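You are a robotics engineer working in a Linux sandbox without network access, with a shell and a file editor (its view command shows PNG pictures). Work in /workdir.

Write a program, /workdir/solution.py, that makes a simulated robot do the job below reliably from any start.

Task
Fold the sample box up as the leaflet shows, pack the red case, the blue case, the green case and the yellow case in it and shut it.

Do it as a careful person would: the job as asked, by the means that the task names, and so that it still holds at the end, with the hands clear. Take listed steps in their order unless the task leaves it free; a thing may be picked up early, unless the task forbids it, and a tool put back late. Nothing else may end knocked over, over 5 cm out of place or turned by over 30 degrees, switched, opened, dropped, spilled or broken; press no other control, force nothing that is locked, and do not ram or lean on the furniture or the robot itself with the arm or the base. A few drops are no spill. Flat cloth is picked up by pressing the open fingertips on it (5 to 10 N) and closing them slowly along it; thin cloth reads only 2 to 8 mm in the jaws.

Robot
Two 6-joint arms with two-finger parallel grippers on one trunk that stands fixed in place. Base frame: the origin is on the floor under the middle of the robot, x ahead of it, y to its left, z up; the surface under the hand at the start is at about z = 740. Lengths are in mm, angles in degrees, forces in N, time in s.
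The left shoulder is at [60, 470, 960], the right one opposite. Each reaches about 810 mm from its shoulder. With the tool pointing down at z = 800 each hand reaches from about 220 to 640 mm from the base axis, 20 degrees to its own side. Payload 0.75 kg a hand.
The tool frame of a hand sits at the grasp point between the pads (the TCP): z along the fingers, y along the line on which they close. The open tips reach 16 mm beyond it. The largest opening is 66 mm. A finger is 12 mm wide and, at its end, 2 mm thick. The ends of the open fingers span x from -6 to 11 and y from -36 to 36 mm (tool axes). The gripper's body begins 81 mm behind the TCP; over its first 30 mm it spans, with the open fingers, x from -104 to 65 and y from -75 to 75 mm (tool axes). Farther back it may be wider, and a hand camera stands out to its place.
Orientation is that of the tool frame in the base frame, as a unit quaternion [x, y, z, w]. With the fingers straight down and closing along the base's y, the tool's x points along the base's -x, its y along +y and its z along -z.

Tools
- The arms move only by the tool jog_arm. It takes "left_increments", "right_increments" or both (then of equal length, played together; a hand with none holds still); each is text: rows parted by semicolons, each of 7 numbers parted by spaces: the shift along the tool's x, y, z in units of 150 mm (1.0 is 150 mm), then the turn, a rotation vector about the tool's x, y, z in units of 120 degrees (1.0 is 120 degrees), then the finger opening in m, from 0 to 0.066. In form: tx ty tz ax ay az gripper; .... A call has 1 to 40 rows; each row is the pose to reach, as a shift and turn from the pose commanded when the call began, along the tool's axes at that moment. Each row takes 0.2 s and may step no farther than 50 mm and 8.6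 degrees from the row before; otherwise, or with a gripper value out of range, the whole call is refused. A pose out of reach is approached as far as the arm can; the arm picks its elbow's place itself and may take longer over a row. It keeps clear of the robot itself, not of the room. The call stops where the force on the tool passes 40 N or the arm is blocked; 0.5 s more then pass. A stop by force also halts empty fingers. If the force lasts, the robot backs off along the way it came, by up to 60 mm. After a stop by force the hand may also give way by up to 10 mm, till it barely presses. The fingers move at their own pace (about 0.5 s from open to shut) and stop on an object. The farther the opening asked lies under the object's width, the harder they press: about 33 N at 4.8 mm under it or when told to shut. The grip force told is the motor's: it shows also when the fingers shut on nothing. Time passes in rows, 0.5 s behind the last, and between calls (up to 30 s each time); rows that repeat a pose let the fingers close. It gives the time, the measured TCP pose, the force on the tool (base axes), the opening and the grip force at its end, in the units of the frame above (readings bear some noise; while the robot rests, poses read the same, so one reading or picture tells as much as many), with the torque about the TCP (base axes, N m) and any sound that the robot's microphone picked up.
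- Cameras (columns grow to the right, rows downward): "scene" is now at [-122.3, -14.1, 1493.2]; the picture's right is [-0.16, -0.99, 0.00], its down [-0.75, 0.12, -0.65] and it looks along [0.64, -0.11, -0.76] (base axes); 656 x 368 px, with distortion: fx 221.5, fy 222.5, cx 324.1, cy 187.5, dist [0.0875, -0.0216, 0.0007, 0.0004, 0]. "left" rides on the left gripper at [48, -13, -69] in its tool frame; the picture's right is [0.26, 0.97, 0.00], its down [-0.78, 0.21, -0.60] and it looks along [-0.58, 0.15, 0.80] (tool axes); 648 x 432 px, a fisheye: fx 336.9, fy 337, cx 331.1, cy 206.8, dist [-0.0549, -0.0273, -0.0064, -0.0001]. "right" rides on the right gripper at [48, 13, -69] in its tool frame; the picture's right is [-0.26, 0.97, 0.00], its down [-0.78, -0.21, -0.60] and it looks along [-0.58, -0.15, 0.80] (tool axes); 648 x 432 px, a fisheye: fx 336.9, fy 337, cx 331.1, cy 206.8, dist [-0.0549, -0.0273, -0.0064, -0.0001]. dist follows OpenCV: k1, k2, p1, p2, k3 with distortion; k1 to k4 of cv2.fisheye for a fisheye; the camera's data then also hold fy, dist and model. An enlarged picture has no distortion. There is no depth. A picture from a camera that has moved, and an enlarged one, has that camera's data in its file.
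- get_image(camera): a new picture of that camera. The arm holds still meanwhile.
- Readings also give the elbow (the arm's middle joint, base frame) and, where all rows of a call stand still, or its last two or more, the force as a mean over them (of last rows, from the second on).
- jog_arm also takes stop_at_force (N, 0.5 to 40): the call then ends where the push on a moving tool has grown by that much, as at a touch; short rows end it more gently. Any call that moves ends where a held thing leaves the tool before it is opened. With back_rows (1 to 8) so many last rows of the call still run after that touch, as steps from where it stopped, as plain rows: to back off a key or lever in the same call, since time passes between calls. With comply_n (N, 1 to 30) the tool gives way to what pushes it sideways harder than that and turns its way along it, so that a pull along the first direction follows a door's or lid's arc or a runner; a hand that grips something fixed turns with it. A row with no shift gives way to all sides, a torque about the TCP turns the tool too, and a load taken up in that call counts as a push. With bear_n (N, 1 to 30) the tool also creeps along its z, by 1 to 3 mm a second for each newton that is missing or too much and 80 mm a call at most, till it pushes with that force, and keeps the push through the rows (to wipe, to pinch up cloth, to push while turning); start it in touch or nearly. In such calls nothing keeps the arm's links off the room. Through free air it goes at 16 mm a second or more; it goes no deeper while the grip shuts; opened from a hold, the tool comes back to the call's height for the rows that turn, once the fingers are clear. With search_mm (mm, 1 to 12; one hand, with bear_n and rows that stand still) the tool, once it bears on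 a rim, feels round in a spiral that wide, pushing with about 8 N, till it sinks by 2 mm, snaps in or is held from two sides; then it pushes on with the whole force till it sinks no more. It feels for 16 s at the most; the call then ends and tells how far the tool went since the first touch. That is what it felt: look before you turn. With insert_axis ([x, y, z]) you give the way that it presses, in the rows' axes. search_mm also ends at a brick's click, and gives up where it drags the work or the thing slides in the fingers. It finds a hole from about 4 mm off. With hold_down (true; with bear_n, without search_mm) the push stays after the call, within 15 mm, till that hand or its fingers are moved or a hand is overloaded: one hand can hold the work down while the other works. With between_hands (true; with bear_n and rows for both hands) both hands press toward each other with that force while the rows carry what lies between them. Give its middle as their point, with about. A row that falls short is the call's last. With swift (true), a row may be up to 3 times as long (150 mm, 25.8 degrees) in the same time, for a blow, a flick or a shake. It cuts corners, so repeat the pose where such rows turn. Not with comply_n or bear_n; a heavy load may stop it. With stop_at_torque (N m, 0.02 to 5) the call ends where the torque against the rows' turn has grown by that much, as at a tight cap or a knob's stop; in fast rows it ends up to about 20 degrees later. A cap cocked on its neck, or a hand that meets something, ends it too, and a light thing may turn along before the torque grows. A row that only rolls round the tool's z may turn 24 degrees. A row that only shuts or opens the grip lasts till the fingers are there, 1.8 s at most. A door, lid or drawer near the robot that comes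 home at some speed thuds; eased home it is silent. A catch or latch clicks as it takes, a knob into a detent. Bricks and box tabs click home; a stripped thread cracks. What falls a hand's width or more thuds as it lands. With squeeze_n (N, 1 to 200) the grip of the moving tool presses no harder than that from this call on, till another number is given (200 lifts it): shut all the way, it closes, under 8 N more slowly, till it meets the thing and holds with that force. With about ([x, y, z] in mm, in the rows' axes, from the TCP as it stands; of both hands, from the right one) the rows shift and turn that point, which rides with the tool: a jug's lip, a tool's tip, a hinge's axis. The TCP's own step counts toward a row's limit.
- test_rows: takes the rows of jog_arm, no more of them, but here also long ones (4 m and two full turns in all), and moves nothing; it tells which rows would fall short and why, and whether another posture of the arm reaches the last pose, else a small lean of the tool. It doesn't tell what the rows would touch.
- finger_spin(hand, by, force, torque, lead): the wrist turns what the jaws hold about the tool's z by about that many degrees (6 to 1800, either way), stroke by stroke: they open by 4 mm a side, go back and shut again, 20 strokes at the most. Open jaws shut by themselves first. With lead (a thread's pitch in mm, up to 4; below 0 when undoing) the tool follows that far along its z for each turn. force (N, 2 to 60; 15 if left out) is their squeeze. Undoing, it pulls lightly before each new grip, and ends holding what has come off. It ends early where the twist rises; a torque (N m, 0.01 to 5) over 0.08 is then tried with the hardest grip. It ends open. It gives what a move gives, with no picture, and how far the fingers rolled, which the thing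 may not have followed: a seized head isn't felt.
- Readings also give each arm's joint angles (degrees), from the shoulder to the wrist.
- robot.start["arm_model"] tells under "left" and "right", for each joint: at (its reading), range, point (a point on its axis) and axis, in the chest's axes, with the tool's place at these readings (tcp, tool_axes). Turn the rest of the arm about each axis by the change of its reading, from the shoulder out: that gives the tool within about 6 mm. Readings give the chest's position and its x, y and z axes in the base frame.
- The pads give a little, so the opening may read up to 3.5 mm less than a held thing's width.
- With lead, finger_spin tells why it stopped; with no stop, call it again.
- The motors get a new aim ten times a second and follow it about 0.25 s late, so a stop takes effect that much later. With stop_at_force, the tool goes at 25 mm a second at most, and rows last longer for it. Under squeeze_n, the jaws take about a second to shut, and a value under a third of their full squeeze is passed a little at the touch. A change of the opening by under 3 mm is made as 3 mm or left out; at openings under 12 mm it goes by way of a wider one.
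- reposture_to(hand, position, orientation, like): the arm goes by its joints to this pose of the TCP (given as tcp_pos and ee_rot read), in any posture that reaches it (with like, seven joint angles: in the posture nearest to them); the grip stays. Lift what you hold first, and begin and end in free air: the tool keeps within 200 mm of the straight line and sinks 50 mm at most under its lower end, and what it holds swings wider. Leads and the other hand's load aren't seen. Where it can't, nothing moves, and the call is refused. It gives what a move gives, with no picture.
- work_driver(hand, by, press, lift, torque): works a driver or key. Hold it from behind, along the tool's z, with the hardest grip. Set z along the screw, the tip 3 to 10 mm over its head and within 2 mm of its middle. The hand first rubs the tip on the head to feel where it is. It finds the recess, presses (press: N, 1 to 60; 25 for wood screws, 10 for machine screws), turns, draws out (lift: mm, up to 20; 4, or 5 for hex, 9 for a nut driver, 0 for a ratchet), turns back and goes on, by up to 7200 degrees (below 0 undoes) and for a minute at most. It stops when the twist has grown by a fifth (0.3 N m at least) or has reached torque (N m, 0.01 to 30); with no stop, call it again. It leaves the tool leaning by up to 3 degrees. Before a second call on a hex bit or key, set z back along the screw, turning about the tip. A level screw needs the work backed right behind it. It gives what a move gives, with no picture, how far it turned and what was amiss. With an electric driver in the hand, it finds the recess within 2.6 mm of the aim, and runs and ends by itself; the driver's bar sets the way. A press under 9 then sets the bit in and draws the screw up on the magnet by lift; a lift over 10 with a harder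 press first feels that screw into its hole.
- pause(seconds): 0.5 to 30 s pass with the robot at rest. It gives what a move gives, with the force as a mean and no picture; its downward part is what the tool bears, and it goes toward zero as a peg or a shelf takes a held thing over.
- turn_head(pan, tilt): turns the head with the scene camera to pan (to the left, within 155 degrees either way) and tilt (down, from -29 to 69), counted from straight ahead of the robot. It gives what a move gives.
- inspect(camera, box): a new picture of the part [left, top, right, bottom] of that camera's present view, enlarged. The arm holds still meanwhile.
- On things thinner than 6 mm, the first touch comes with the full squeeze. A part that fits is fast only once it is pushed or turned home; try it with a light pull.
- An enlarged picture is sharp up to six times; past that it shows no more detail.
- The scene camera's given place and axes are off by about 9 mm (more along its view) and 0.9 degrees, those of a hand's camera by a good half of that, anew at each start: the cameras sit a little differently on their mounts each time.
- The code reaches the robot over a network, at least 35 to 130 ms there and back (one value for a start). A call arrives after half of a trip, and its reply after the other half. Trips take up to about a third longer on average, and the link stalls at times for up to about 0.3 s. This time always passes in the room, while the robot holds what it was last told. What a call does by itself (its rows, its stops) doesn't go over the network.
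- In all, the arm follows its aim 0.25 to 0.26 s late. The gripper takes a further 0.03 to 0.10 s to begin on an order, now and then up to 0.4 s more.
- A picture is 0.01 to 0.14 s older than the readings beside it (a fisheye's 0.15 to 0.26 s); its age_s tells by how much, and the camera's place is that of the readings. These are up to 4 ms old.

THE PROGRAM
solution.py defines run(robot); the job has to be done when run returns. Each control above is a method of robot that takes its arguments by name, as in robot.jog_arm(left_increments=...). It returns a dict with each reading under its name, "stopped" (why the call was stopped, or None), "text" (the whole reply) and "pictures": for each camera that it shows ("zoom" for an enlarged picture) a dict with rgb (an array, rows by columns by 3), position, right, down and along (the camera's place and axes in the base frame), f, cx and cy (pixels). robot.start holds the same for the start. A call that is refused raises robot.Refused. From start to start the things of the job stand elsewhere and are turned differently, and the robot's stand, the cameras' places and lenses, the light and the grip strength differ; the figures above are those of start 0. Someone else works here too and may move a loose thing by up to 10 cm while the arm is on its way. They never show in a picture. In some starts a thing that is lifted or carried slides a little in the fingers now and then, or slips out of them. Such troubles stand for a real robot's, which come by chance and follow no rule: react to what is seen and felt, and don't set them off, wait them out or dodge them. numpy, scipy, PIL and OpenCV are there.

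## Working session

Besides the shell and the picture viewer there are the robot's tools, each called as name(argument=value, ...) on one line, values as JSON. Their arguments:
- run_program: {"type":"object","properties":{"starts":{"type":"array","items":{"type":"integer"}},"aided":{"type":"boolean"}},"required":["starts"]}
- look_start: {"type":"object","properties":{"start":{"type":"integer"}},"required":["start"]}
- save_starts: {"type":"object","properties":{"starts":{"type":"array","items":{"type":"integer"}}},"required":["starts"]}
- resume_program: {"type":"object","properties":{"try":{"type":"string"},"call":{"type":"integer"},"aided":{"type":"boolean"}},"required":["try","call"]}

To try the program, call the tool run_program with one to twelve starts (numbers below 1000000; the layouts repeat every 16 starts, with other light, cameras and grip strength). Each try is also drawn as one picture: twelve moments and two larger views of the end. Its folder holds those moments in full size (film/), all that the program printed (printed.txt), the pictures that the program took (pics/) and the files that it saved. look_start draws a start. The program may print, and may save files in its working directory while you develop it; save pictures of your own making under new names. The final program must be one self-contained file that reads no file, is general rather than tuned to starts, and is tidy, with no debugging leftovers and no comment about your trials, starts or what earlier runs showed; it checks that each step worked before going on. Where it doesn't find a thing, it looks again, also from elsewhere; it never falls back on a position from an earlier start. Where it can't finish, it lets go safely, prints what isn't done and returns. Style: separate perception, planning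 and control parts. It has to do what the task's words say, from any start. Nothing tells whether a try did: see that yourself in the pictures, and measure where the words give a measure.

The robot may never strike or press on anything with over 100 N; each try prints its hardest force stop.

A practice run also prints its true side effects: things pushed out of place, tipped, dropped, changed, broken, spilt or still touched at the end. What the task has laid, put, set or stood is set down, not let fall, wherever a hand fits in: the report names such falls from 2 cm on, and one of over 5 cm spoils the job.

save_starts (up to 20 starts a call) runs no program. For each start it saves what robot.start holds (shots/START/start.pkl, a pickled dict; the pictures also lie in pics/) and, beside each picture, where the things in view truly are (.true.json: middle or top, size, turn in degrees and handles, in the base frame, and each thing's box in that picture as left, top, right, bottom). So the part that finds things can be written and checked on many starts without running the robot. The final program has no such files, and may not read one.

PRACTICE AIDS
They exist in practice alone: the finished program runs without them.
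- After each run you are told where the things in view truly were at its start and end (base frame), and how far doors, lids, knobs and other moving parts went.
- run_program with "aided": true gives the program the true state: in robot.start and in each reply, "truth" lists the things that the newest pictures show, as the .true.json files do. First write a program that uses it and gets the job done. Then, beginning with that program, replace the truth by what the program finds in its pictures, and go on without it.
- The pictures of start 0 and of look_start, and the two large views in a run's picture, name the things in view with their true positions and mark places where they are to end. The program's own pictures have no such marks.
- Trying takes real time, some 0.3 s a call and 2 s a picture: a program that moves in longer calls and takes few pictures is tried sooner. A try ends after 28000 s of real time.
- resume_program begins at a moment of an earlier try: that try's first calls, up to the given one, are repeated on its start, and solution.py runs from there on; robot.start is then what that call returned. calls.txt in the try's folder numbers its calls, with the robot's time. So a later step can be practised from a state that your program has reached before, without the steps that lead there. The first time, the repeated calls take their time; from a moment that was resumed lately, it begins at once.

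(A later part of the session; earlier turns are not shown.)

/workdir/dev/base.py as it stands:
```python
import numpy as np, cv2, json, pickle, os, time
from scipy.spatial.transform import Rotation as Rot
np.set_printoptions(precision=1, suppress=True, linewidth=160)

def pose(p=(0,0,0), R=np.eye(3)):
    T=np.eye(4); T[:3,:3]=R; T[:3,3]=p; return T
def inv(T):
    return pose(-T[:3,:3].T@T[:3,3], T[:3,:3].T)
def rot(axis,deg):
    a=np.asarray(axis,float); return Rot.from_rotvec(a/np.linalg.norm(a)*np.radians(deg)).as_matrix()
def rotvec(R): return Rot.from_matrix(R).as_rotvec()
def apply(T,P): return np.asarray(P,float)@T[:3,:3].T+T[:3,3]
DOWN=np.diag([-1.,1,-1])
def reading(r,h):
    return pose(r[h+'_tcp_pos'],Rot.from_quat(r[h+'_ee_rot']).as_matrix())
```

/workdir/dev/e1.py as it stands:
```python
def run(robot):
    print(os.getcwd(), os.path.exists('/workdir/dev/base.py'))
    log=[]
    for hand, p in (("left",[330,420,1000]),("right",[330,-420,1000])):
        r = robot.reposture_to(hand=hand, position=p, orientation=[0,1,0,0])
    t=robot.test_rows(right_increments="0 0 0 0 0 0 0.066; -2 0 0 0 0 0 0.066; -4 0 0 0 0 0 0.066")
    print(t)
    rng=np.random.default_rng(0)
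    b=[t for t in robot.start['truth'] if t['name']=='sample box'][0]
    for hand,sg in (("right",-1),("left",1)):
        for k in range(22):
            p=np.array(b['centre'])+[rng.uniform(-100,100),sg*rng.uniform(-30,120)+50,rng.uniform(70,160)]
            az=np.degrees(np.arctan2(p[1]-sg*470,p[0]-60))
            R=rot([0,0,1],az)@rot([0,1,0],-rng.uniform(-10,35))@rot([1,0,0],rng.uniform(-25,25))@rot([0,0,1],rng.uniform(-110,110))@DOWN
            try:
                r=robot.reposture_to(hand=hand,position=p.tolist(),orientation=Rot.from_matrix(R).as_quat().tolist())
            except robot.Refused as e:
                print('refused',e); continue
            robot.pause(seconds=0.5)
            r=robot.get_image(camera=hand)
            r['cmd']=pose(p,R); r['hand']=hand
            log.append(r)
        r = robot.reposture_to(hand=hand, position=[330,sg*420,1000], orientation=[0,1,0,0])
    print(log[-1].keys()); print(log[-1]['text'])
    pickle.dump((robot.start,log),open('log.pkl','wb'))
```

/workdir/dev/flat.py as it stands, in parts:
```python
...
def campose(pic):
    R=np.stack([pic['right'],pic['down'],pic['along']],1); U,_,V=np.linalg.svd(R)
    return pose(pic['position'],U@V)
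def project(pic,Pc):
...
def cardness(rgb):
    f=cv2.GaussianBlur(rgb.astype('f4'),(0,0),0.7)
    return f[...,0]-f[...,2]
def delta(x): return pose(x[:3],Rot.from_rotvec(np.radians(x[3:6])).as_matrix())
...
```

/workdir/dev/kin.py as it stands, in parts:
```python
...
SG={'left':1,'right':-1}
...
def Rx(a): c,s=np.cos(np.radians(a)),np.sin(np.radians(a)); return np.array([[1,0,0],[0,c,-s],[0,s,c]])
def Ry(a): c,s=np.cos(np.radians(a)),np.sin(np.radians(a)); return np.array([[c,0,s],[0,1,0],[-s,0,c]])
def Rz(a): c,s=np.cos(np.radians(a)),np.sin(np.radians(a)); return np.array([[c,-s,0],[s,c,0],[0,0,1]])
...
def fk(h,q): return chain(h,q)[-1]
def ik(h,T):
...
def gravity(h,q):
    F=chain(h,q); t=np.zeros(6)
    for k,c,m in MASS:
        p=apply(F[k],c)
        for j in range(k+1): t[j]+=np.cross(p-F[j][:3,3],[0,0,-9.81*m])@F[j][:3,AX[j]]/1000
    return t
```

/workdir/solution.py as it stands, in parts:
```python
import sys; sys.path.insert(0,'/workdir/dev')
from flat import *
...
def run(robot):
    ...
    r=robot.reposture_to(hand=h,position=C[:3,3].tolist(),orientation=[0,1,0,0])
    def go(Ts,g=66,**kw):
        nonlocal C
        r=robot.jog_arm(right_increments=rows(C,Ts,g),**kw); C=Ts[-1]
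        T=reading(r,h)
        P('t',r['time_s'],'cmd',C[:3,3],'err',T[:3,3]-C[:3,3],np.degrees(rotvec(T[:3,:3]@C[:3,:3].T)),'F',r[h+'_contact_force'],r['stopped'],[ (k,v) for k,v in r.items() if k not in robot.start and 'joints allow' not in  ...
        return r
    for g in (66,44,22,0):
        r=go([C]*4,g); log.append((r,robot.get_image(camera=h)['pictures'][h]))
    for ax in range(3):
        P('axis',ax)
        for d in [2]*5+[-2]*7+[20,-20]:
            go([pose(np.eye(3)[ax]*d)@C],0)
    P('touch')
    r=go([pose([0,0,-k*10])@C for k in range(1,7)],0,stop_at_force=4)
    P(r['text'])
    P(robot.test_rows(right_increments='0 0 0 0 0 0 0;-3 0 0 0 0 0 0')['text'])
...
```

```bash
cd /workdir; grep -v -E "^left|^chest|^head|elbow|joint" runs/006_start10/out.txt | sed 's/ None \[\]//'
```

```text
t 4.5 cmd [357. -40. 800.] err [-3.3 -6.6 -9.2] [-1.3  0.7  0.5] F [-1.1, -1.1, 1.1] None [('left_mean force', [1.59, -0.32, 0.41]), ('right_mean force', [-1.82, -2.28, 0.63])]
t 6.1 cmd [357. -40. 800.] err [-3.8 -5.9 -9. ] [-1.1  0.8  0.2] F [-2.0, -2.7, 0.7] None [('left_mean force', [1.48, -0.43, 0.19]), ('right_mean force', [-1.43, -2.11, 0.7])]
t 8.1 cmd [357. -40. 800.] err [-3.7 -5.8 -9.3] [-1.4  1.   0.2] F [-2.5, -2.2, 1.3] None [('left_mean force', [1.29, -0.37, 0.11]), ('right_mean force', [-1.8, -2.77, 0.67])]
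t 9.5 cmd [357. -40. 800.] err [-2.7 -4.6 -9.5] [-1.   0.7  0.3] F [-1.0, -0.2, 0.0] None [('left_mean force', [1.19, -0.58, 0.41]), ('right_mean force', [-0.4, -0.86, 0.49])]
axis 0
t 10.4 cmd [359. -40. 800.] err [-4.8 -4.8 -9.5] [-1.   0.7  0.3] F [-0.6, -2.3, 0.7]
t 11.1 cmd [361. -40. 800.] err [-6.2 -3.9 -9.1] [-1.1  0.7  0.3] F [-2.7, -1.7, 0.7]
t 11.9 cmd [363. -40. 800.] err [-6.8 -3.3 -9.6] [-1.1  0.7  0.3] F [-3.1, -2.2, 0.0]
t 12.7 cmd [365. -40. 800.] err [-6.3 -4.  -9.1] [-1.1  0.7  0.3] F [-2.1, -2.2, 0.9]
t 13.5 cmd [367. -40. 800.] err [-7.3 -3.4 -9.6] [-1.1  0.7  0.3] F [-1.8, -3.1, 0.2]
t 14.3 cmd [365. -40. 800.] err [-5.1 -3.4 -9.6] [-1.1  0.7  0.3] F [-0.7, -0.9, 0.9]
t 15.2 cmd [363. -40. 800.] err [-2.8 -3.1 -9.7] [-0.9  0.6  0.3] F [0.5, 1.1, 0.8]
t 15.9 cmd [361. -40. 800.] err [ -1.7  -4.4 -11.9] [-1.1  0.7  0.3] F [1.3, 1.0, 0.2]
t 16.7 cmd [359. -40. 800.] err [ -0.4  -5.3 -13. ] [-1.1  0.8  0.1] F [1.5, 1.0, 0.3]
t 17.5 cmd [357. -40. 800.] err [ -0.6  -6.4 -15.3] [-1.4  0.9  0.1] F [2.7, 2.9, -0.4]
t 18.3 cmd [355. -40. 800.] err [ -0.4  -6.7 -16.4] [-1.5  1.  -0.1] F [2.1, 1.9, -1.2]
t 19.0 cmd [353. -40. 800.] err [ -1.3  -7.1 -18.5] [-1.8  1.1 -0.1] F [1.5, 2.4, -1.7]
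t 19.8 cmd [373. -40. 800.] err [-6.7 -4.2 -9.9] [-1.1  0.7  0. ] F [-1.9, -2.4, 0.5]
t 20.6 cmd [353. -40. 800.] err [ -1.9  -6.7 -19.6] [-1.9  1.3  0. ] F [2.2, 3.4, -1.0]
axis 1
t 21.4 cmd [353. -38. 800.] err [ -2.6  -8.8 -19.5] [-1.9  1.3  0. ] F [0.1, 0.8, -0.2]
t 22.2 cmd [353. -36. 800.] err [ -3.  -10.9 -18.8] [-2.1  1.3 -0.1] F [-0.4, -1.8, -0.1]
t 22.9 cmd [353. -34. 800.] err [ -2.3  -9.4 -15.4] [-1.7  1.  -0.1] F [0.0, -2.5, 0.4]
t 23.7 cmd [353. -32. 800.] err [ -1.4  -8.1 -11.9] [-1.4  0.8 -0.1] F [-1.4, -2.0, -0.1]
t 24.5 cmd [353. -30. 800.] err [-1.  -7.7 -9.6] [-1.1  0.7 -0.1] F [-2.5, -3.3, 1.8]
t 25.3 cmd [353. -32. 800.] err [-0.9 -5.5 -9.7] [-1.1  0.6 -0.1] F [1.0, 0.6, -0.2]
t 26.1 cmd [353. -34. 800.] err [ -1.1  -3.6 -10.9] [-1.   0.6 -0.1] F [1.7, 1.8, 0.2]
t 26.9 cmd [353. -36. 800.] err [ -2.7  -4.2 -14. ] [-1.4  0.8 -0.1] F [1.0, 1.9, -0.5]
t 27.6 cmd [353. -38. 800.] err [ -4.2  -4.5 -16.9] [-1.7  1.  -0.1] F [1.9, 2.3, -1.1]
t 28.4 cmd [353. -40. 800.] err [ -5.7  -4.7 -18.7] [-1.8  1.1  0. ] F [1.7, 2.3, -1.5]
t 29.2 cmd [353. -42. 800.] err [ -6.2  -3.6 -19. ] [-1.8  1.1  0.1] F [0.9, 3.1, -1.3]
t 30.0 cmd [353. -44. 800.] err [ -6.2  -3.5 -18.8] [-1.8  1.1  0.2] F [2.6, 2.7, -1.7]
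t 30.8 cmd [353. -24. 800.] err [-1.4 -8.3 -9.2] [-1.1  0.7 -0.1] F [-1.9, -3.0, -0.4]
t 31.6 cmd [353. -44. 800.] err [ -6.5  -3.1 -18.1] [-1.9  1.1  0.1] F [1.9, 2.3, -0.2]
axis 2
t 32.4 cmd [353. -44. 802.] err [ -5.8  -3.8 -19.3] [-1.8  1.1  0.1] F [2.3, 3.6, -1.8]
t 33.2 cmd [353. -44. 804.] err [ -6.1  -4.2 -20.1] [-1.9  1.1  0.1] F [1.4, 3.1, -1.6]
t 34.0 cmd [353. -44. 806.] err [ -6.2  -4.1 -20. ] [-1.9  1.1  0.1] F [1.2, 3.2, -1.5]
t 34.8 cmd [353. -44. 808.] err [ -6.   -4.2 -19.8] [-1.8  1.1  0.1] F [2.4, 3.3, -0.7]
t 35.5 cmd [353. -44. 810.] err [ -6.2  -4.4 -19.8] [-1.8  1.1  0.1] F [1.4, 1.5, -1.4]
t 36.3 cmd [353. -44. 808.] err [ -6.2  -4.6 -17.7] [-1.8  1.1  0.1] F [1.5, 2.4, -1.4]
t 37.1 cmd [353. -44. 806.] err [ -5.7  -4.  -15.7] [-1.7  1.   0.1] F [1.6, 3.2, 0.0]
t 37.9 cmd [353. -44. 804.] err [ -5.5  -3.7 -13.4] [-1.6  0.9  0.1] F [1.2, 1.2, -0.2]
t 38.7 cmd [353. -44. 802.] err [ -4.7  -2.9 -11.5] [-1.3  0.7  0.1] F [1.0, 1.4, 0.2]
t 39.5 cmd [353. -44. 800.] err [-4.2 -2.4 -9.7] [-1.1  0.6  0.1] F [-0.6, 0.7, -0.1]
t 40.3 cmd [353. -44. 798.] err [-3.7 -1.6 -7.6] [-0.9  0.3  0.1] F [0.9, 0.6, 0.5]
t 41.1 cmd [353. -44. 796.] err [-3.3 -1.2 -5.8] [-0.7  0.3  0.1] F [-1.4, 0.0, 1.0]
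t 41.9 cmd [353. -44. 816.] err [ -7.2  -6.4 -22.2] [-2.2  1.3  0.1] F [-0.1, 0.3, -2.0]
t 42.6 cmd [353. -44. 796.] err [-3.4 -1.3 -5.5] [-0.8  0.5  0.1] F [-0.1, -1.6, 0.1]
touch
t 45.1 cmd [353. -44. 736.] err [-3.  -1.5 21. ] [-0.6  0.2  0. ] F [-0.1, 0.5, 4.3] stopped in row 5 (right hand): the force on the tool changed by as much as was asked; the commanded pose now lies on the row's line, as far along as the tool got [('stopped in row 5 (right hand)', "the force on the tool changed by as much as was asked; the commanded pose now lies on the row's line, as far along as the tool got")]
time_s: 45.1
right_tcp_pos: [350.0, -45.5, 757.0]
right_ee_rot: [0.0, 1.0, -0.005, -0.002]
right_contact_force: [-0.1, 0.5, 4.3]
right_moment: [-0.03, 0.08, -0.01]
right_grip_width: 0.0
right_grasp_force: 25.9
stopped in row 5 (right hand): the force on the tool changed by as much as was asked; the commanded pose now lies on the row's line, as far along as the tool got
t 46.4 cmd [353. -44. 736.] err [-2.9 -1.4 21. ] [-0.6  0.2  0.1] F [0.2, 0.2, 2.4] None [('left_mean force', [0.18, -0.36, -0.08]), ('right_mean force', [0.34, 0.91, 2.4])]
t 47.3 cmd [353. -44. 734.] err [-2.6 -1.  23. ] [-0.5  0.1  0.1] F [0.4, -0.3, 1.8]
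t 48.1 cmd [353. -44. 732.] err [-2.8 -1.3 25.1] [-0.5  0.1  0.1] F [-0.8, -2.3, 0.3]
t 48.9 cmd [353. -44. 730.] err [-2.7 -1.3 27.1] [-0.6  0.1  0.1] F [-2.4, -2.6, 3.9]
t 49.7 cmd [353. -44. 728.] err [-2.5 -1.  29. ] [-0.5  0.1  0.1] F [-2.7, -2.6, 6.0]
t 50.5 cmd [353. -44. 726.] err [-2.5 -1.  31. ] [-0.5  0.   0.1] F [-2.7, -3.8, 7.6]
t 51.2 cmd [353. -44. 724.] err [-2.4 -0.9 33. ] [-0.5  0.   0.1] F [-3.8, -5.9, 11.6]
t 52.0 cmd [353. -44. 727.] err [-2.3 -0.8 30. ] [-0.5  0.   0.1] F [-3.0, -4.4, 7.6]
t 52.8 cmd [353. -44. 730.] err [-2.3 -0.7 27. ] [-0.5  0.   0.1] F [-2.6, -1.7, 4.4]
t 53.6 cmd [353. -44. 733.] err [-2.5 -0.9 24.1] [-0.6  0.1  0.1] F [-0.4, -1.1, 1.7]
t 54.4 cmd [353. -44. 736.] err [-2.9 -1.4 21.1] [-0.6  0.2  0.1] F [0.5, 1.5, 1.5]
t 55.2 cmd [353. -44. 739.] err [-3.6 -2.5 18.1] [-0.9  0.3  0.1] F [0.1, 1.0, -0.2]
t 56.0 cmd [353. -44. 742.] err [-4.2 -3.4 15.2] [-1.3  0.6  0.1] F [0.5, 0.6, -1.0]
t 56.8 cmd [353. -44. 745.] err [-5.1 -4.4 12.5] [-1.5  0.8  0.1] F [0.3, -0.3, -1.5]
t 57.5 cmd [353. -44. 748.] err [-5.3 -4.7 11.2] [-1.7  0.9  0.1] F [0.7, 1.3, -1.2]
t 58.3 cmd [353. -44. 751.] err [-5.2 -4.4 11.8] [-1.6  0.9  0.1] F [1.7, 1.6, -1.1]
t 59.1 cmd [353. -44. 754.] err [-4.8 -4.4 11.7] [-1.5  0.8  0.1] F [1.0, 1.2, -1.4]
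t 60.7 cmd [353. -44. 754.] err [-1.7  0.  12.3] [-0.3  0.   0.1] F [-0.7, 0.6, 1.2] None [('left_mean force', [0.12, 0.17, -0.04]), ('right_mean force', [0.14, 0.07, -0.31]), ('right_still pressing with', 5)]
time_s: 60.7
right_tcp_pos: [351.3, -44.0, 766.3]
right_ee_rot: [-0.001, 1.0, -0.003, 0.0]
right_contact_force: [-0.7, 0.6, 1.2]
right_mean force: [0.14, 0.07, -0.31]
right_still pressing with: 5
right_moment: [-0.03, 0.04, 0.02]
right_grip_width: 0.0
right_grasp_force: 25.7
time_s: 63.3
right_tcp_pos: [351.3, -44.1, 757.1]
right_ee_rot: [-0.001, 1.0, -0.003, 0.0]
right_contact_force: [-1.2, -2.1, 7.5]
right_mean force: [-0.67, -1.01, 2.08]
right_still pressing with: 5
right_moment: [-0.06, 0.03, -0.01]
right_grip_width: 0.0
right_grasp_force: 26.1
t 64.5 cmd [353. -44. 754.] err [-1.7 -0.1  3.1] [-0.3  0.   0.1] F [-2.2, -3.1, 8.2] None [('left_mean force', [0.22, -0.13, 0.09]), ('right_mean force', [-1.9, -2.91, 7.57])]
t 65.2 cmd [353. -44. 757.] err [-1.7  0.   0.1] [-0.3  0.   0.1] F [-1.1, -2.6, 6.3]
t 66.0 cmd [353. -44. 760.] err [-1.8 -0.1 -2.9] [-0.3  0.   0.1] F [0.1, 0.4, 1.5]
t 66.8 cmd [353. -44. 763.] err [-2.6 -0.9 -5.7] [-0.6  0.2  0.1] F [0.7, 1.3, 1.3]
t 67.6 cmd [353. -44. 766.] err [-3.6 -2.3 -9. ] [-1.   0.3  0.1] F [-0.2, 0.7, 0.0]
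t 68.4 cmd [353. -44. 769.] err [ -4.2  -3.2 -11.9] [-1.1  0.6  0.1] F [1.4, 1.9, -1.6]
t 69.3 cmd [353. -44. 772.] err [ -5.1  -4.4 -14.8] [-1.6  0.9  0.1] F [1.4, 1.3, -2.5]
```

```bash
cd /workdir/dev && cat > e4.py <<'EOF'
import sys; sys.path.insert(0,'/workdir/dev')
from flat import *
from kin import *
def rows(T0,Ts,g):
    out=[]
    for T in Ts:
        D=inv(T0)@T
        out.append(' '.join('%.5f'%v for v in [*D[:3,3]/150,*np.degrees(rotvec(D[:3,:3]))/120,g/1000]))
    return ';'.join(out)
def run(robot):
    log=[]; rng=np.random.default_rng(1); pics=[]
    for hand, p in (("left",[330,420,1000]),("right",[330,-420,1000])):
        r = robot.reposture_to(hand=hand, position=p, orientation=[0,1,0,0])
    for h in SG:
        C=pose([330,420*SG[h],1000],DOWN); q=ik(h,C)
        def go(q2,g=66):
            nonlocal C,q
            T=fk(h,q2); n=int(max(np.linalg.norm(T[:3,3]-C[:3,3])/25,abs(q2-q).max()/4,1))+1
            r=robot.jog_arm(**{h+'_increments':rows(C,[fk(h,q+(q2-q)*k/n) for k in range(1,n+1)],g)})
            assert r['stopped'] is None,r['stopped']
            C=T;q=q2; log.append((h,q.copy(),reading(r,h),r[h+'_joint angles'],r[h+'_contact_force'])); return r
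        for k in range(14):
            while True:
                p=np.array([rng.uniform(260,430),SG[h]*rng.uniform(-100,250),rng.uniform(830,880)])
                az=np.degrees(np.arctan2(p[1]-SG[h]*470,p[0]-60))
                q0=ik(h,pose(p,Rz(az)@Ry(-rng.uniform(-20,35))@Rx(rng.uniform(-25,25))@Rz(rng.uniform(-60,60))@DOWN))
                if q0[1]<62 and q0[4]<115 and q0[2]>20: break
            go(q0)
            for j in range(9): go(q0+rng.uniform(-1,1,6)*[2,2,2.5,3,3,3])
        b=[t for t in robot.start['truth'] if t['name']=='sample box'][0]['centre']
        q0=ik(h,pose([b[0]-40,b[1]+30+SG[h]*30,790],DOWN)); go((q0+q)/2+[0,-5,0,0,0,0]); go(q0)
        for g in (66,44,22,0):
            go(q0,g);go(q0,g);r=go(q0,g); pics.append((h,r[h+'_grip_width'],robot.get_image(camera=h)['pictures'][h]))
        go(ik(h,pose([330,420*SG[h],1000],DOWN)))
    pickle.dump((log,pics),open('log.pkl','wb'))
EOF
cp e4.py ../solution.py
```

```text
(no output)
```

run_program(starts=[10,4,11], aided=true)

```text
start 10: the program ran to its end; ended at 405 s after 320 calls; force stops 0; side effects: none; picture: runs/007_start10/film.png
truly, at the start (base frame, mm): sample box middle [357.0, -25.0, 741.0], turned -8.0 degrees; red case middle [339.0, -344.0, 749.0], turned -161.0 degrees; sample box inside top [357.0, -24.0, 743.0], turned -8.0 degrees; blue case middle [377.0, -268.0, 749.0], turned 156.0 degrees; green case middle [276.0, 315.0, 749.0], turned 180.0 degrees; yellow case middle [474.0, 343.0, 749.0], turned -114.0 degrees; sample box inner wall middle [337.0, -174.0, 741.0], turned to 0.0 degrees (shut 90.0, open 0.0); sample box wall top middle [340.0, -149.0, 741.0], turned to -0.0 degrees (shut 90.0, open 0.0); sample box front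 wall middle [343.0, -124.0, 741.0], turned to -0.0 degrees (shut 90.0, open 0.0); sample box right front ear middle [456.0, -141.0, 741.0], turned to -0.0 degrees (shut 90.0, open 0.0); sample box lid middle [383.0, 166.0, 741.0], turned to 0.0 degrees (shut 90.0, open 0.0); sample box left front ear middle [230.0, -111.0, 741.0], turned to -0.0 degrees (shut 90.0, open 0.0); sample box right side middle [470.0, -41.0, 741.0], turned to 0.0 degrees (shut 90.0, open 0.0); sample box lid flap middle [395.0, 255.0, 741.0], turned to 0.0 degrees (shut 90.0, open 0.0); sample box left lid wing middle [280.0, 183.0, 741.0], turned to 0.0 degrees (shut 90.0, open 0.0); sample box back wall middle [370.0, 73.0, 741.0], turned to -0.0 degrees (shut 90.0, open 0.0)
truly, at the end (base frame, mm): sample box middle [357.0, -25.0, 741.0], turned -8.0 degrees; red case middle [339.0, -344.0, 749.0], turned -161.0 degrees; sample box inside top [357.0, -24.0, 743.0], turned -8.0 degrees; blue case middle [377.0, -268.0, 749.0], turned 156.0 degrees; green case middle [276.0, 315.0, 749.0], turned 180.0 degrees; yellow case middle [474.0, 343.0, 749.0], turned -114.0 degrees; sample box lid flap middle [395.0, 255.0, 741.0], turned to 0.0 degrees (shut 90.0, open 0.0); sample box left lid wing middle [280.0, 183.0, 741.0], turned to 0.0 degrees (shut 90.0, open 0.0); sample box inner wall middle [337.0, -174.0, 741.0], turned to 0.0 degrees (shut 90.0, open 0.0); sample box lid middle [383.0, 166.0, 741.0], turned to 0.0 degrees (shut 90.0, open 0.0); sample box wall top middle [340.0, -149.0, 741.0], turned to -0.0 degrees (shut 90.0, open 0.0); sample box front wall middle [343.0, -124.0, 741.0], turned to -0.0 degrees (shut 90.0, open 0.0); sample box right front ear middle [456.0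, -141.0, 741.0], turned to -0.0 degrees (shut 90.0, open 0.0); sample box right lid wing middle [487.0, 155.0, 741.0], turned to 0.0 degrees (shut 90.0, open 0.0); sample box left front ear middle [230.0, -111.0, 741.0], turned to -0.0 degrees (shut 90.0, open 0.0); notebook middle [666.0, 540.0, 774.0], turned -95.0 degrees
truly, parts that move: sample box inner wall turns from 90 (shut) to 0 (open) degrees: 0 at the start, 0 to 0 on the way, 0 at the end; sample box wall top turns from 90 (shut) to 0 (open) degrees: -0 at the start, -0 to -0 on the way, -0 at the end; sample box front wall turns from 90 (shut) to 0 (open) degrees: -0 at the start, -0 to -0 on the way, -0 at the end; sample box right front ear turns from 90 (shut) to 0 (open) degrees: -0 at the start, -0 to -0 on the way, -0 at the end; sample box lid turns from 90 (shut) to 0 (open) degrees: 0 at the start, 0 to 0 on the way, 0 at the end; sample box left front ear turns from 90 (shut) to 0 (open) degrees: -0 at the start, -0 to -0 on the way, -0 at the end; sample box right side turns from 90 (shut) to 0 (open) degrees: 0 at the start, 0 to 0 on the way, 0 at the end; sample box lid flap turns from 90 (shut) to 0 (open) degrees: 0 at the start, 0 to 0 on the way, 0 at the end

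start 4: the program ran to its end; ended at 403 s after 320 calls; force stops 0; side effects: none; picture: runs/007_start4/film.png
truly, at the start (base frame, mm): sample box middle [324.0, -94.0, 741.0], turned 1.0 degrees; red case middle [441.0, -327.0, 749.0], turned -116.0 degrees; sample box inside top [324.0, -93.0, 743.0], turned 1.0 degrees; blue case middle [300.0, -313.0, 749.0], turned -54.0 degrees; green case middle [313.0, 262.0, 749.0], turned 141.0 degrees; yellow case middle [575.0, 270.0, 749.0], turned 176.0 degrees; sample box front wall middle [327.0, -194.0, 741.0], turned to -0.0 degrees (shut 90.0, open 0.0); sample box wall top middle [328.0, -219.0, 741.0], turned to -0.0 degrees (shut 90.0, open 0.0); sample box inner wall middle [328.0, -245.0, 741.0], turned to 0.0 degrees (shut 90.0, open 0.0); sample box right front ear middle [441.0, -193.0, 741.0], turned to -0.0 degrees (shut 90.0, open 0.0); sample box lid middle [319.0, 99.0, 741.0], turned to 0.0 degrees (shut 90.0, open 0.0); sample box right side middle [438.0, -91.0, 741.0], turned to 0.0 degrees (shut 90.0, open 0.0); sample box lid flap middle [317.0, 188.0, 741.0], turned to 0.0 degrees (shut 90.0, open 0.0); sample box right lid wing middle [423.0, 104.0, 741.0], turned to 0.0 degrees (shut 90.0, open 0.0); sample box left front ear middle [213.0, -199.0, 741.0], turned to -0.0 degrees (shut 90.0, open 0.0); sample box back wall middle [322.0, 5.0, 741.0], turned to -0.0 degrees (shut 90.0, open 0.0)
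truly, at the end (base frame, mm): sample box middle [324.0, -94.0, 741.0], turned 1.0 degrees; red case middle [441.0, -327.0, 749.0], turned -116.0 degrees; sample box inside top [324.0, -93.0, 743.0], turned 1.0 degrees; blue case middle [300.0, -313.0, 749.0], turned -54.0 degrees; green case middle [313.0, 262.0, 749.0], turned 141.0 degrees; yellow case middle [575.0, 270.0, 749.0], turned 176.0 degrees; sample box inner wall middle [328.0, -245.0, 741.0], turned to 0.0 degrees (shut 90.0, open 0.0); sample box wall top middle [328.0, -219.0, 741.0], turned to -0.0 degrees (shut 90.0, open 0.0); sample box front wall middle [327.0, -194.0, 741.0], turned to -0.0 degrees (shut 90.0, open 0.0); sample box lid flap middle [317.0, 188.0, 741.0], turned to 0.0 degrees (shut 90.0, open 0.0); sample box left front ear middle [213.0, -199.0, 741.0], turned to -0.0 degrees (shut 90.0, open 0.0); sample box right front ear middle [441.0, -193.0, 741.0], turned to -0.0 degrees (shut 90.0, open 0.0); sample box lid middle [319.0, 99.0, 741.0], turned to 0.0 degrees (shut 90.0, open 0.0); sample box right lid wing middle [423.0, 104.0, 741.0], turned to 0.0 degrees (shut 90.0, open 0.0); notebook middle [666.0, 540.0, 774.0], turned -95.0 degrees; sample box left lid wing middle [215.0, 99.0, 741.0], turned to 0.0 degrees (shut 90.0, open 0.0)
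truly, parts that move: sample box front wall turns from 90 (shut) to 0 (open) degrees: -0 at the start, -0 to -0 on the way, -0 at the end; sample box wall top turns from 90 (shut) to 0 (open) degrees: -0 at the start, -0 to -0 on the way, -0 at the end; sample box inner wall turns from 90 (shut) to 0 (open) degrees: 0 at the start, 0 to 0 on the way, 0 at the end; sample box right front ear turns from 90 (shut) to 0 (open) degrees: -0 at the start, -0 to -0 on the way, -0 at the end; sample box lid turns from 90 (shut) to 0 (open) degrees: 0 at the start, 0 to 0 on the way, 0 at the end; sample box right side turns from 90 (shut) to 0 (open) degrees: 0 at the start, 0 to 0 on the way, 0 at the end; sample box lid flap turns from 90 (shut) to 0 (open) degrees: 0 at the start, 0 to 0 on the way, 0 at the end; sample box right lid wing turns from 90 (shut) to 0 (open) degrees: 0 at the start, 0 to 0 on the way, 0 at the end

start 11: the program ran to its end; ended at 396 s after 320 calls; force stops 0; side effects: none; picture: runs/007_start11/film.png
truly, at the start (base frame, mm): sample box middle [347.0, -36.0, 741.0], turned 10.0 degrees; red case middle [458.0, -371.0, 749.0], turned 8.0 degrees; sample box inside top [347.0, -34.0, 743.0], turned 10.0 degrees; blue case middle [447.0, -263.0, 749.0], turned 149.0 degrees; green case middle [378.0, 417.0, 749.0], turned -119.0 degrees; yellow case middle [435.0, 279.0, 749.0], turned 129.0 degrees; sample box right lid wing middle [415.0, 176.0, 741.0], turned to 0.0 degrees (shut 90.0, open 0.0); sample box right back ear middle [442.0, 81.0, 741.0], turned to 0.0 degrees (shut 90.0, open 0.0); sample box lid middle [313.0, 154.0, 741.0], turned to 0.0 degrees (shut 90.0, open 0.0); sample box back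 wall middle [329.0, 62.0, 741.0], turned to -0.0 degrees (shut 90.0, open 0.0); sample box leaflet middle [631.0, 119.0, 873.0], turned -80.0 degrees; sample box inner wall middle [374.0, -184.0, 741.0], turned to 0.0 degrees (shut 90.0, open 0.0); sample box wall top middle [369.0, -159.0, 741.0], turned to -0.0 degrees (shut 90.0, open 0.0); sample box right side middle [459.0, -16.0, 741.0], turned to 0.0 degrees (shut 90.0, open 0.0); sample box lid flap middle [297.0, 242.0, 741.0], turned to 0.0 degrees (shut 90.0, open 0.0); sample box front wall middle [365.0, -134.0, 741.0], turned to -0.0 degrees (shut 90.0, open 0.0)
truly, at the end (base frame, mm): sample box middle [347.0, -36.0, 741.0], turned 10.0 degrees; red case middle [458.0, -371.0, 749.0], turned 8.0 degrees; sample box inside top [347.0, -34.0, 743.0], turned 10.0 degrees; blue case middle [447.0, -263.0, 749.0], turned 149.0 degrees; green case middle [378.0, 417.0, 749.0], turned -119.0 degrees; yellow case middle [435.0, 279.0, 749.0], turned 129.0 degrees; sample box lid flap middle [297.0, 242.0, 741.0], turned to 0.0 degrees (shut 90.0, open 0.0); sample box inner wall middle [374.0, -184.0, 741.0], turned to 0.0 degrees (shut 90.0, open 0.0); sample box right lid wing middle [415.0, 176.0, 741.0], turned to 0.0 degrees (shut 90.0, open 0.0); sample box wall top middle [369.0, -159.0, 741.0], turned to -0.0 degrees (shut 90.0, open 0.0); sample box lid middle [313.0, 154.0, 741.0], turned to 0.0 degrees (shut 90.0, open 0.0); sample box left front ear middle [253.0, -156.0, 741.0], turned to -0.0 degrees (shut 90.0, open 0.0); sample box front wall middle [365.0, -134.0, 741.0], turned to -0.0 degrees (shut 90.0, open 0.0); sample box left lid wing middle [210.0, 139.0, 741.0], turned to 0.0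 degrees (shut 90.0, open 0.0); notebook middle [666.0, 540.0, 774.0], turned -95.0 degrees; sample box right front ear middle [477.0, -116.0, 741.0], turned to -0.0 degrees (shut 90.0, open 0.0)
truly, parts that move: sample box right lid wing turns from 90 (shut) to 0 (open) degrees: 0 at the start, 0 to 0 on the way, 0 at the end; sample box right back ear turns from 90 (shut) to 0 (open) degrees: 0 at the start, 0 to 0 on the way, 0 at the end; sample box lid turns from 90 (shut) to 0 (open) degrees: 0 at the start, 0 to 0 on the way, 0 at the end; sample box back wall turns from 90 (shut) to 0 (open) degrees: -0 at the start, -0 to -0 on the way, -0 at the end; sample box inner wall turns from 90 (shut) to 0 (open) degrees: 0 at the start, 0 to 0 on the way, 0 at the end; sample box wall top turns from 90 (shut) to 0 (open) degrees: -0 at the start, -0 to -0 on the way, -0 at the end; sample box right side turns from 90 (shut) to 0 (open) degrees: 0 at the start, 0 to 0 on the way, 0 at the end; sample box lid flap turns from 90 (shut) to 0 (open) degrees: 0 at the start, 0 to 0 on the way, 0 at the end
```

```bash
cd /workdir/dev && cat > a4.py <<'EOF'
from kin import *
from scipy.optimize import least_squares
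np.set_printoptions(precision=3)
W=np.zeros((3*300,6*300,3),'u1')+255
for ri,run in enumerate(['007_start10','007_start4','007_start11']):
    log,pics=pickle.load(open(f'../runs/{run}/log.pkl','rb'))
    for h in SG:
        L=[l for l in log if l[0]==h]
        C=np.array([l[1] for l in L]); Q=np.array([ik(h,l[2]) for l in L]); G=np.array([gravity(h,q) for q in Q])
        J=np.array([l[3] for l in L])[:,[0,1,3,4,5,6]]*[-SG[h],1,1,-SG[h],1,-SG[h]]
        print(run,h,'ik-joints',(Q-J).mean(0),(Q-J).std(0))
        for j in range(6):
            def f(x):
                sag=x[0]+x[1]*G[1:,j]; b=x[2]+x[3]*abs(G[1:,j])
                return np.clip(Q[:-1,j],C[1:,j]+sag-b,C[1:,j]+sag+b)-Q[1:,j]
            r=least_squares(lambda x:np.r_[f(x),x[[1,3]]*.05],[0,0.1,.4,0],loss='soft_l1',f_scale=.1)
            print('  ',j,r.x,'rms %.3f'%f(r.x).std(),'G',G[:,j].mean().round(2))
            if h=='right':
                for a,b in zip(C[1:,j]-Q[:-1,j]+r.x[1]*G[1:,j],(Q-C)[1:,j]-r.x[1]*G[1:,j]):
                    if abs(a)<5: cv2.circle(W,(int(j*300+150+a*29),int(ri*300+150-b*100)),1,(0,0,0),-1)
cv2.imwrite('../m1.png',W)
EOF
python3 a4.py
```

```text
007_start10 left ik-joints [ 0.001 -0.111  0.132 -0.012 -0.056 -0.037] [0.038 0.052 0.082 0.128 0.085 0.141]
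   0 [-0.02   0.     0.208  0.   ] rms 0.090 G 0.0
   1 [0.04  0.164 0.103 0.092] rms 0.107 G 7.07
   2 [0.392 0.019 0.411 0.002] rms 0.197 G 3.08
   3 [0.048 1.017 0.189 0.007] rms 0.266 G -0.01
   4 [0.075 0.791 0.136 0.049] rms 0.205 G 0.03
   5 [-0.     0.     0.249  0.   ] rms 0.284 G -0.0
007_start10 right ik-joints [-0.005 -0.107  0.132 -0.01  -0.057  0.053] [0.041 0.052 0.081 0.188 0.087 0.199]
   0 [0.015 0.    0.311 0.   ] rms 0.092 G 0.0
   1 [0.299 0.121 0.129 0.085] rms 0.142 G 6.62
   2 [-0.165  0.266  0.376  0.029] rms 0.257 G 2.96
   3 [-0.184 -0.536  0.152  0.377] rms 0.328 G -0.05
   4 [-0.141  0.516  0.175 -0.176] rms 0.233 G 0.04
   5 [0.059 0.    0.241 0.   ] rms 0.415 G 0.0
007_start4 left ik-joints [ 0.002 -0.11   0.133 -0.026 -0.064 -0.015] [0.038 0.048 0.08  0.125 0.089 0.133]
   0 [-0.007  0.     0.252  0.   ] rms 0.132 G 0.0
   1 [0.358 0.119 0.438 0.047] rms 0.155 G 7.14
   2 [-0.113  0.202  0.418  0.016] rms 0.268 G 3.09
   3 [-0.032  0.692  0.155  0.139] rms 0.291 G -0.01
   4 [0.039 0.569 0.147 0.344] rms 0.224 G 0.03
   5 [ 0.046 -0.     0.38   0.   ] rms 0.289 G 0.0
007_start4 right ik-joints [ 0.001 -0.104  0.125 -0.017 -0.058  0.069] [0.039 0.054 0.076 0.143 0.087 0.152]
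   0 [-0.     0.     0.194  0.   ] rms 0.144 G 0.0
   1 [0.312 0.122 0.119 0.089] rms 0.143 G 6.51
   2 [-0.126  0.233  0.291  0.036] rms 0.284 G 2.93
   3 [-0.156 -0.496  0.225 -0.791] rms 0.359 G -0.05
   4 [-0.107  0.315  0.213 -0.156] rms 0.240 G 0.04
   5 [0.009 0.    0.337 0.   ] rms 0.478 G -0.0
007_start11 left ik-joints [-0.005 -0.109  0.13  -0.021 -0.053 -0.024] [0.042 0.046 0.065 0.147 0.075 0.152]
   0 [-0.024  0.     0.22   0.   ] rms 0.103 G 0.0
   1 [0.283 0.125 0.203 0.071] rms 0.138 G 7.08
   2 [ 0.235  0.08   0.596 -0.054] rms 0.215 G 3.08
   3 [0.057 0.915 0.167 0.221] rms 0.244 G -0.01
   4 [0.009 0.644 0.164 0.046] rms 0.218 G 0.03
   5 [0.008 0.    0.305 0.   ] rms 0.309 G -0.0
007_start11 right ik-joints [-0.007 -0.099  0.128  0.007 -0.054  0.038] [0.042 0.048 0.07  0.138 0.084 0.145]
   0 [0.02  0.    0.299 0.   ] rms 0.117 G 0.0
   1 [0.187 0.144 0.025 0.105] rms 0.130 G 6.6
   2 [0.323 0.084 0.536 0.003] rms 0.258 G 2.96
   3 [-0.104  0.204  0.215 -0.463] rms 0.388 G -0.05
   4 [-0.091  0.475  0.12   0.193] rms 0.243 G 0.04
   5 [0.01  0.    0.368 0.   ] rms 0.449 G 0.0
```

```bash
cd /workdir/dev && cat > a5.py <<'EOF'
from flat import *
from kin import *
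np.set_printoptions(precision=2)
def mount(h):
    s=-SG[h]; al=np.array([-.58,-.15*s,.8]); ri=np.array([-.26*s,.97,0]); 
    return None
s0=pickle.load(open('../shots/0/start.pkl','rb'))
Ms={h:[] for h in SG}
for i in range(16):
    s=pickle.load(open(f'../shots/{i}/start.pkl','rb'))
    for h in SG: Ms[h].append(inv(reading(s,h))@campose(s['pictures'][h]))
M0={}
for h in SG:
    M0[h]=pose(np.mean([m[:3,3] for m in Ms[h]],0),Rot.from_matrix([m[:3,:3] for m in Ms[h]]).mean().as_matrix())
    print(h,M0[h][:3,3],np.std([m[:3,3] for m in Ms[h]],0),np.degrees(rotvec(M0[h][:3,:3])), np.std([np.degrees(rotvec(M0[h][:3,:3].T@m[:3,:3])) for m in Ms[h]],0))
def model(G,g):
    xa,xb,t,a1,b1,a2,b2,g0,k=G; P=[];T=[]
    for s in (1,-1):
        y=s*(g*k/2+g0)
        for L in np.linspace(2,30,15):
            P.append([xa+a1*L,y+s*(t+b1*L),16-L]);T.append(np.array([a1,s*b1,-1])*s)
        if g>15:
            for f in np.linspace(.25,.8,5): P.append([xa+(xb-xa)*f,y,16]);T.append([s,0,0])
            for L in np.linspace(3,30,12): P.append([xb-a2*L,y+s*b2*L,16-L]);T.append(np.array([a2,-s*b2,1])*s)
    return np.array(P),np.array(T,float)
def search(pic,C,Tc,P,T,rng):
    p=project(pic,apply(Tc,P)); t=project(pic,apply(Tc,P+T*.3))-p; n=np.stack([t[:,1],-t[:,0]],1); n/=np.linalg.norm(n,axis=1,keepdims=True)
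    s=np.arange(-rng-2,rng+2.1,.5); q=p[:,None]+n[:,None]*s[None,:,None]
    v=map_coordinates(C,[q[...,1],q[...,0]],order=1); g=v[:,4:]-v[:,:-4]
    j=np.clip(g.argmax(1),1,g.shape[1]-2); i=np.arange(len(j)); a,b,c=g[i,j-1],g[i,j],g[i,j+1]
    return p+n*(s[2:-2][j]+.5*np.clip(.5*(a-c)/(a-2*b+c-1e-9),-1,1))[:,None],n,b>15
D=[]
for run in ['007_start10','007_start4','007_start11']:
    log,pics=pickle.load(open(f'../runs/{run}/log.pkl','rb'))
    for h in SG: D.append((h,[(g,p,cardness(p['rgb'])) for hh,g,p in pics if hh==h]))
G0=np.array([8.5,-1.5,1.3,.2,.44,.36,.095,0,1]); x=np.r_[G0,np.zeros(6*len(D))]
for rng in (25,20,12,8,5,3,3):
    E=[[search(p,C,inv(delta(x[9+6*i:15+6*i])@M0[h]),*model(x[:9],g),rng) for g,p,C in L] for i,(h,L) in enumerate(D)]
    def f(x):
        r=[]
        for i,(h,L) in enumerate(D):
            Tc=inv(delta(x[9+6*i:15+6*i])@M0[h])
            for (g,p,C),(q,n,ok) in zip(L,E[i]): r.append((((project(p,apply(Tc,model(x[:9],g)[0]))-q)*n).sum(1))[ok])
        m=x[9:].reshape(-1,6)
        return np.r_[np.concatenate(r),(m[:,:3]*.1).ravel(),(m[:,3:]*1).ravel(),(x[:9]-G0)*np.array([1,1,.5,10,10,10,10,.5,300])*(1 if rng<10 else 10)]
    r=least_squares(f,x,loss='soft_l1',f_scale=max(rng/8,.5)); x=r.x
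    print(rng,np.median(abs(r.fun)),len(r.fun))
np.set_printoptions(precision=3); print(x[:9]); print(x[9:].reshape(-1,6))
O=[]
for i in (0,3):
    h,L=D[i]
    for (g,p,C),(q,n,ok) in list(zip(L,E[i]))[::3]:
        im=cv2.resize(p['rgb'][80:280,150:500],None,fx=2,fy=2)
        for a in project(p,apply(inv(delta(x[9+6*i:15+6*i])@M0[h]),model(x[:9],g)[0])): cv2.circle(im,tuple(int(v) for v in (a-[150,80])*2+.5),1,(255,0,0),-1)
        O.append(im)
cv2.imwrite('../m1.png',np.vstack([np.hstack(O[:2]),np.hstack(O[2:])])[...,::-1])
EOF
python3 a5.py
```

```text
left [ 47.62 -12.51 -68.81] [1.24 0.75 1.64] [-31.19 -23.99  72.39] [0.05 0.07 0.06]
right [ 48.07  12.55 -69.57] [0.64 0.89 0.17] [-25.73 -33.38 100.81] [0.07 0.09 0.06]
25 0.3799768935891623 1308
20 0.27378792938588875 1366
12 0.2748834869089457 1362
8 0.2596123710262015 1363
5 0.25491117338301883 1364
3 0.2515184152799991 1363
3 0.25364021666897196 1363
[ 8.698 -1.588  0.464  0.208  0.414  0.331  0.088 -0.022  1.   ]
[[-2.204 -3.569  3.532  0.516 -0.065 -0.132]
 [-2.631 -1.724  1.724 -0.12   0.779 -0.098]
 [ 4.47  -3.879  1.265  0.077  0.528  0.087]
 [-4.708 -1.191  0.264 -0.101 -0.234  0.102]
 [-3.325 -2.426 -0.123  0.378 -0.182  0.217]
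 [-2.932  6.538 -6.15  -0.271 -0.276  0.041]]
```

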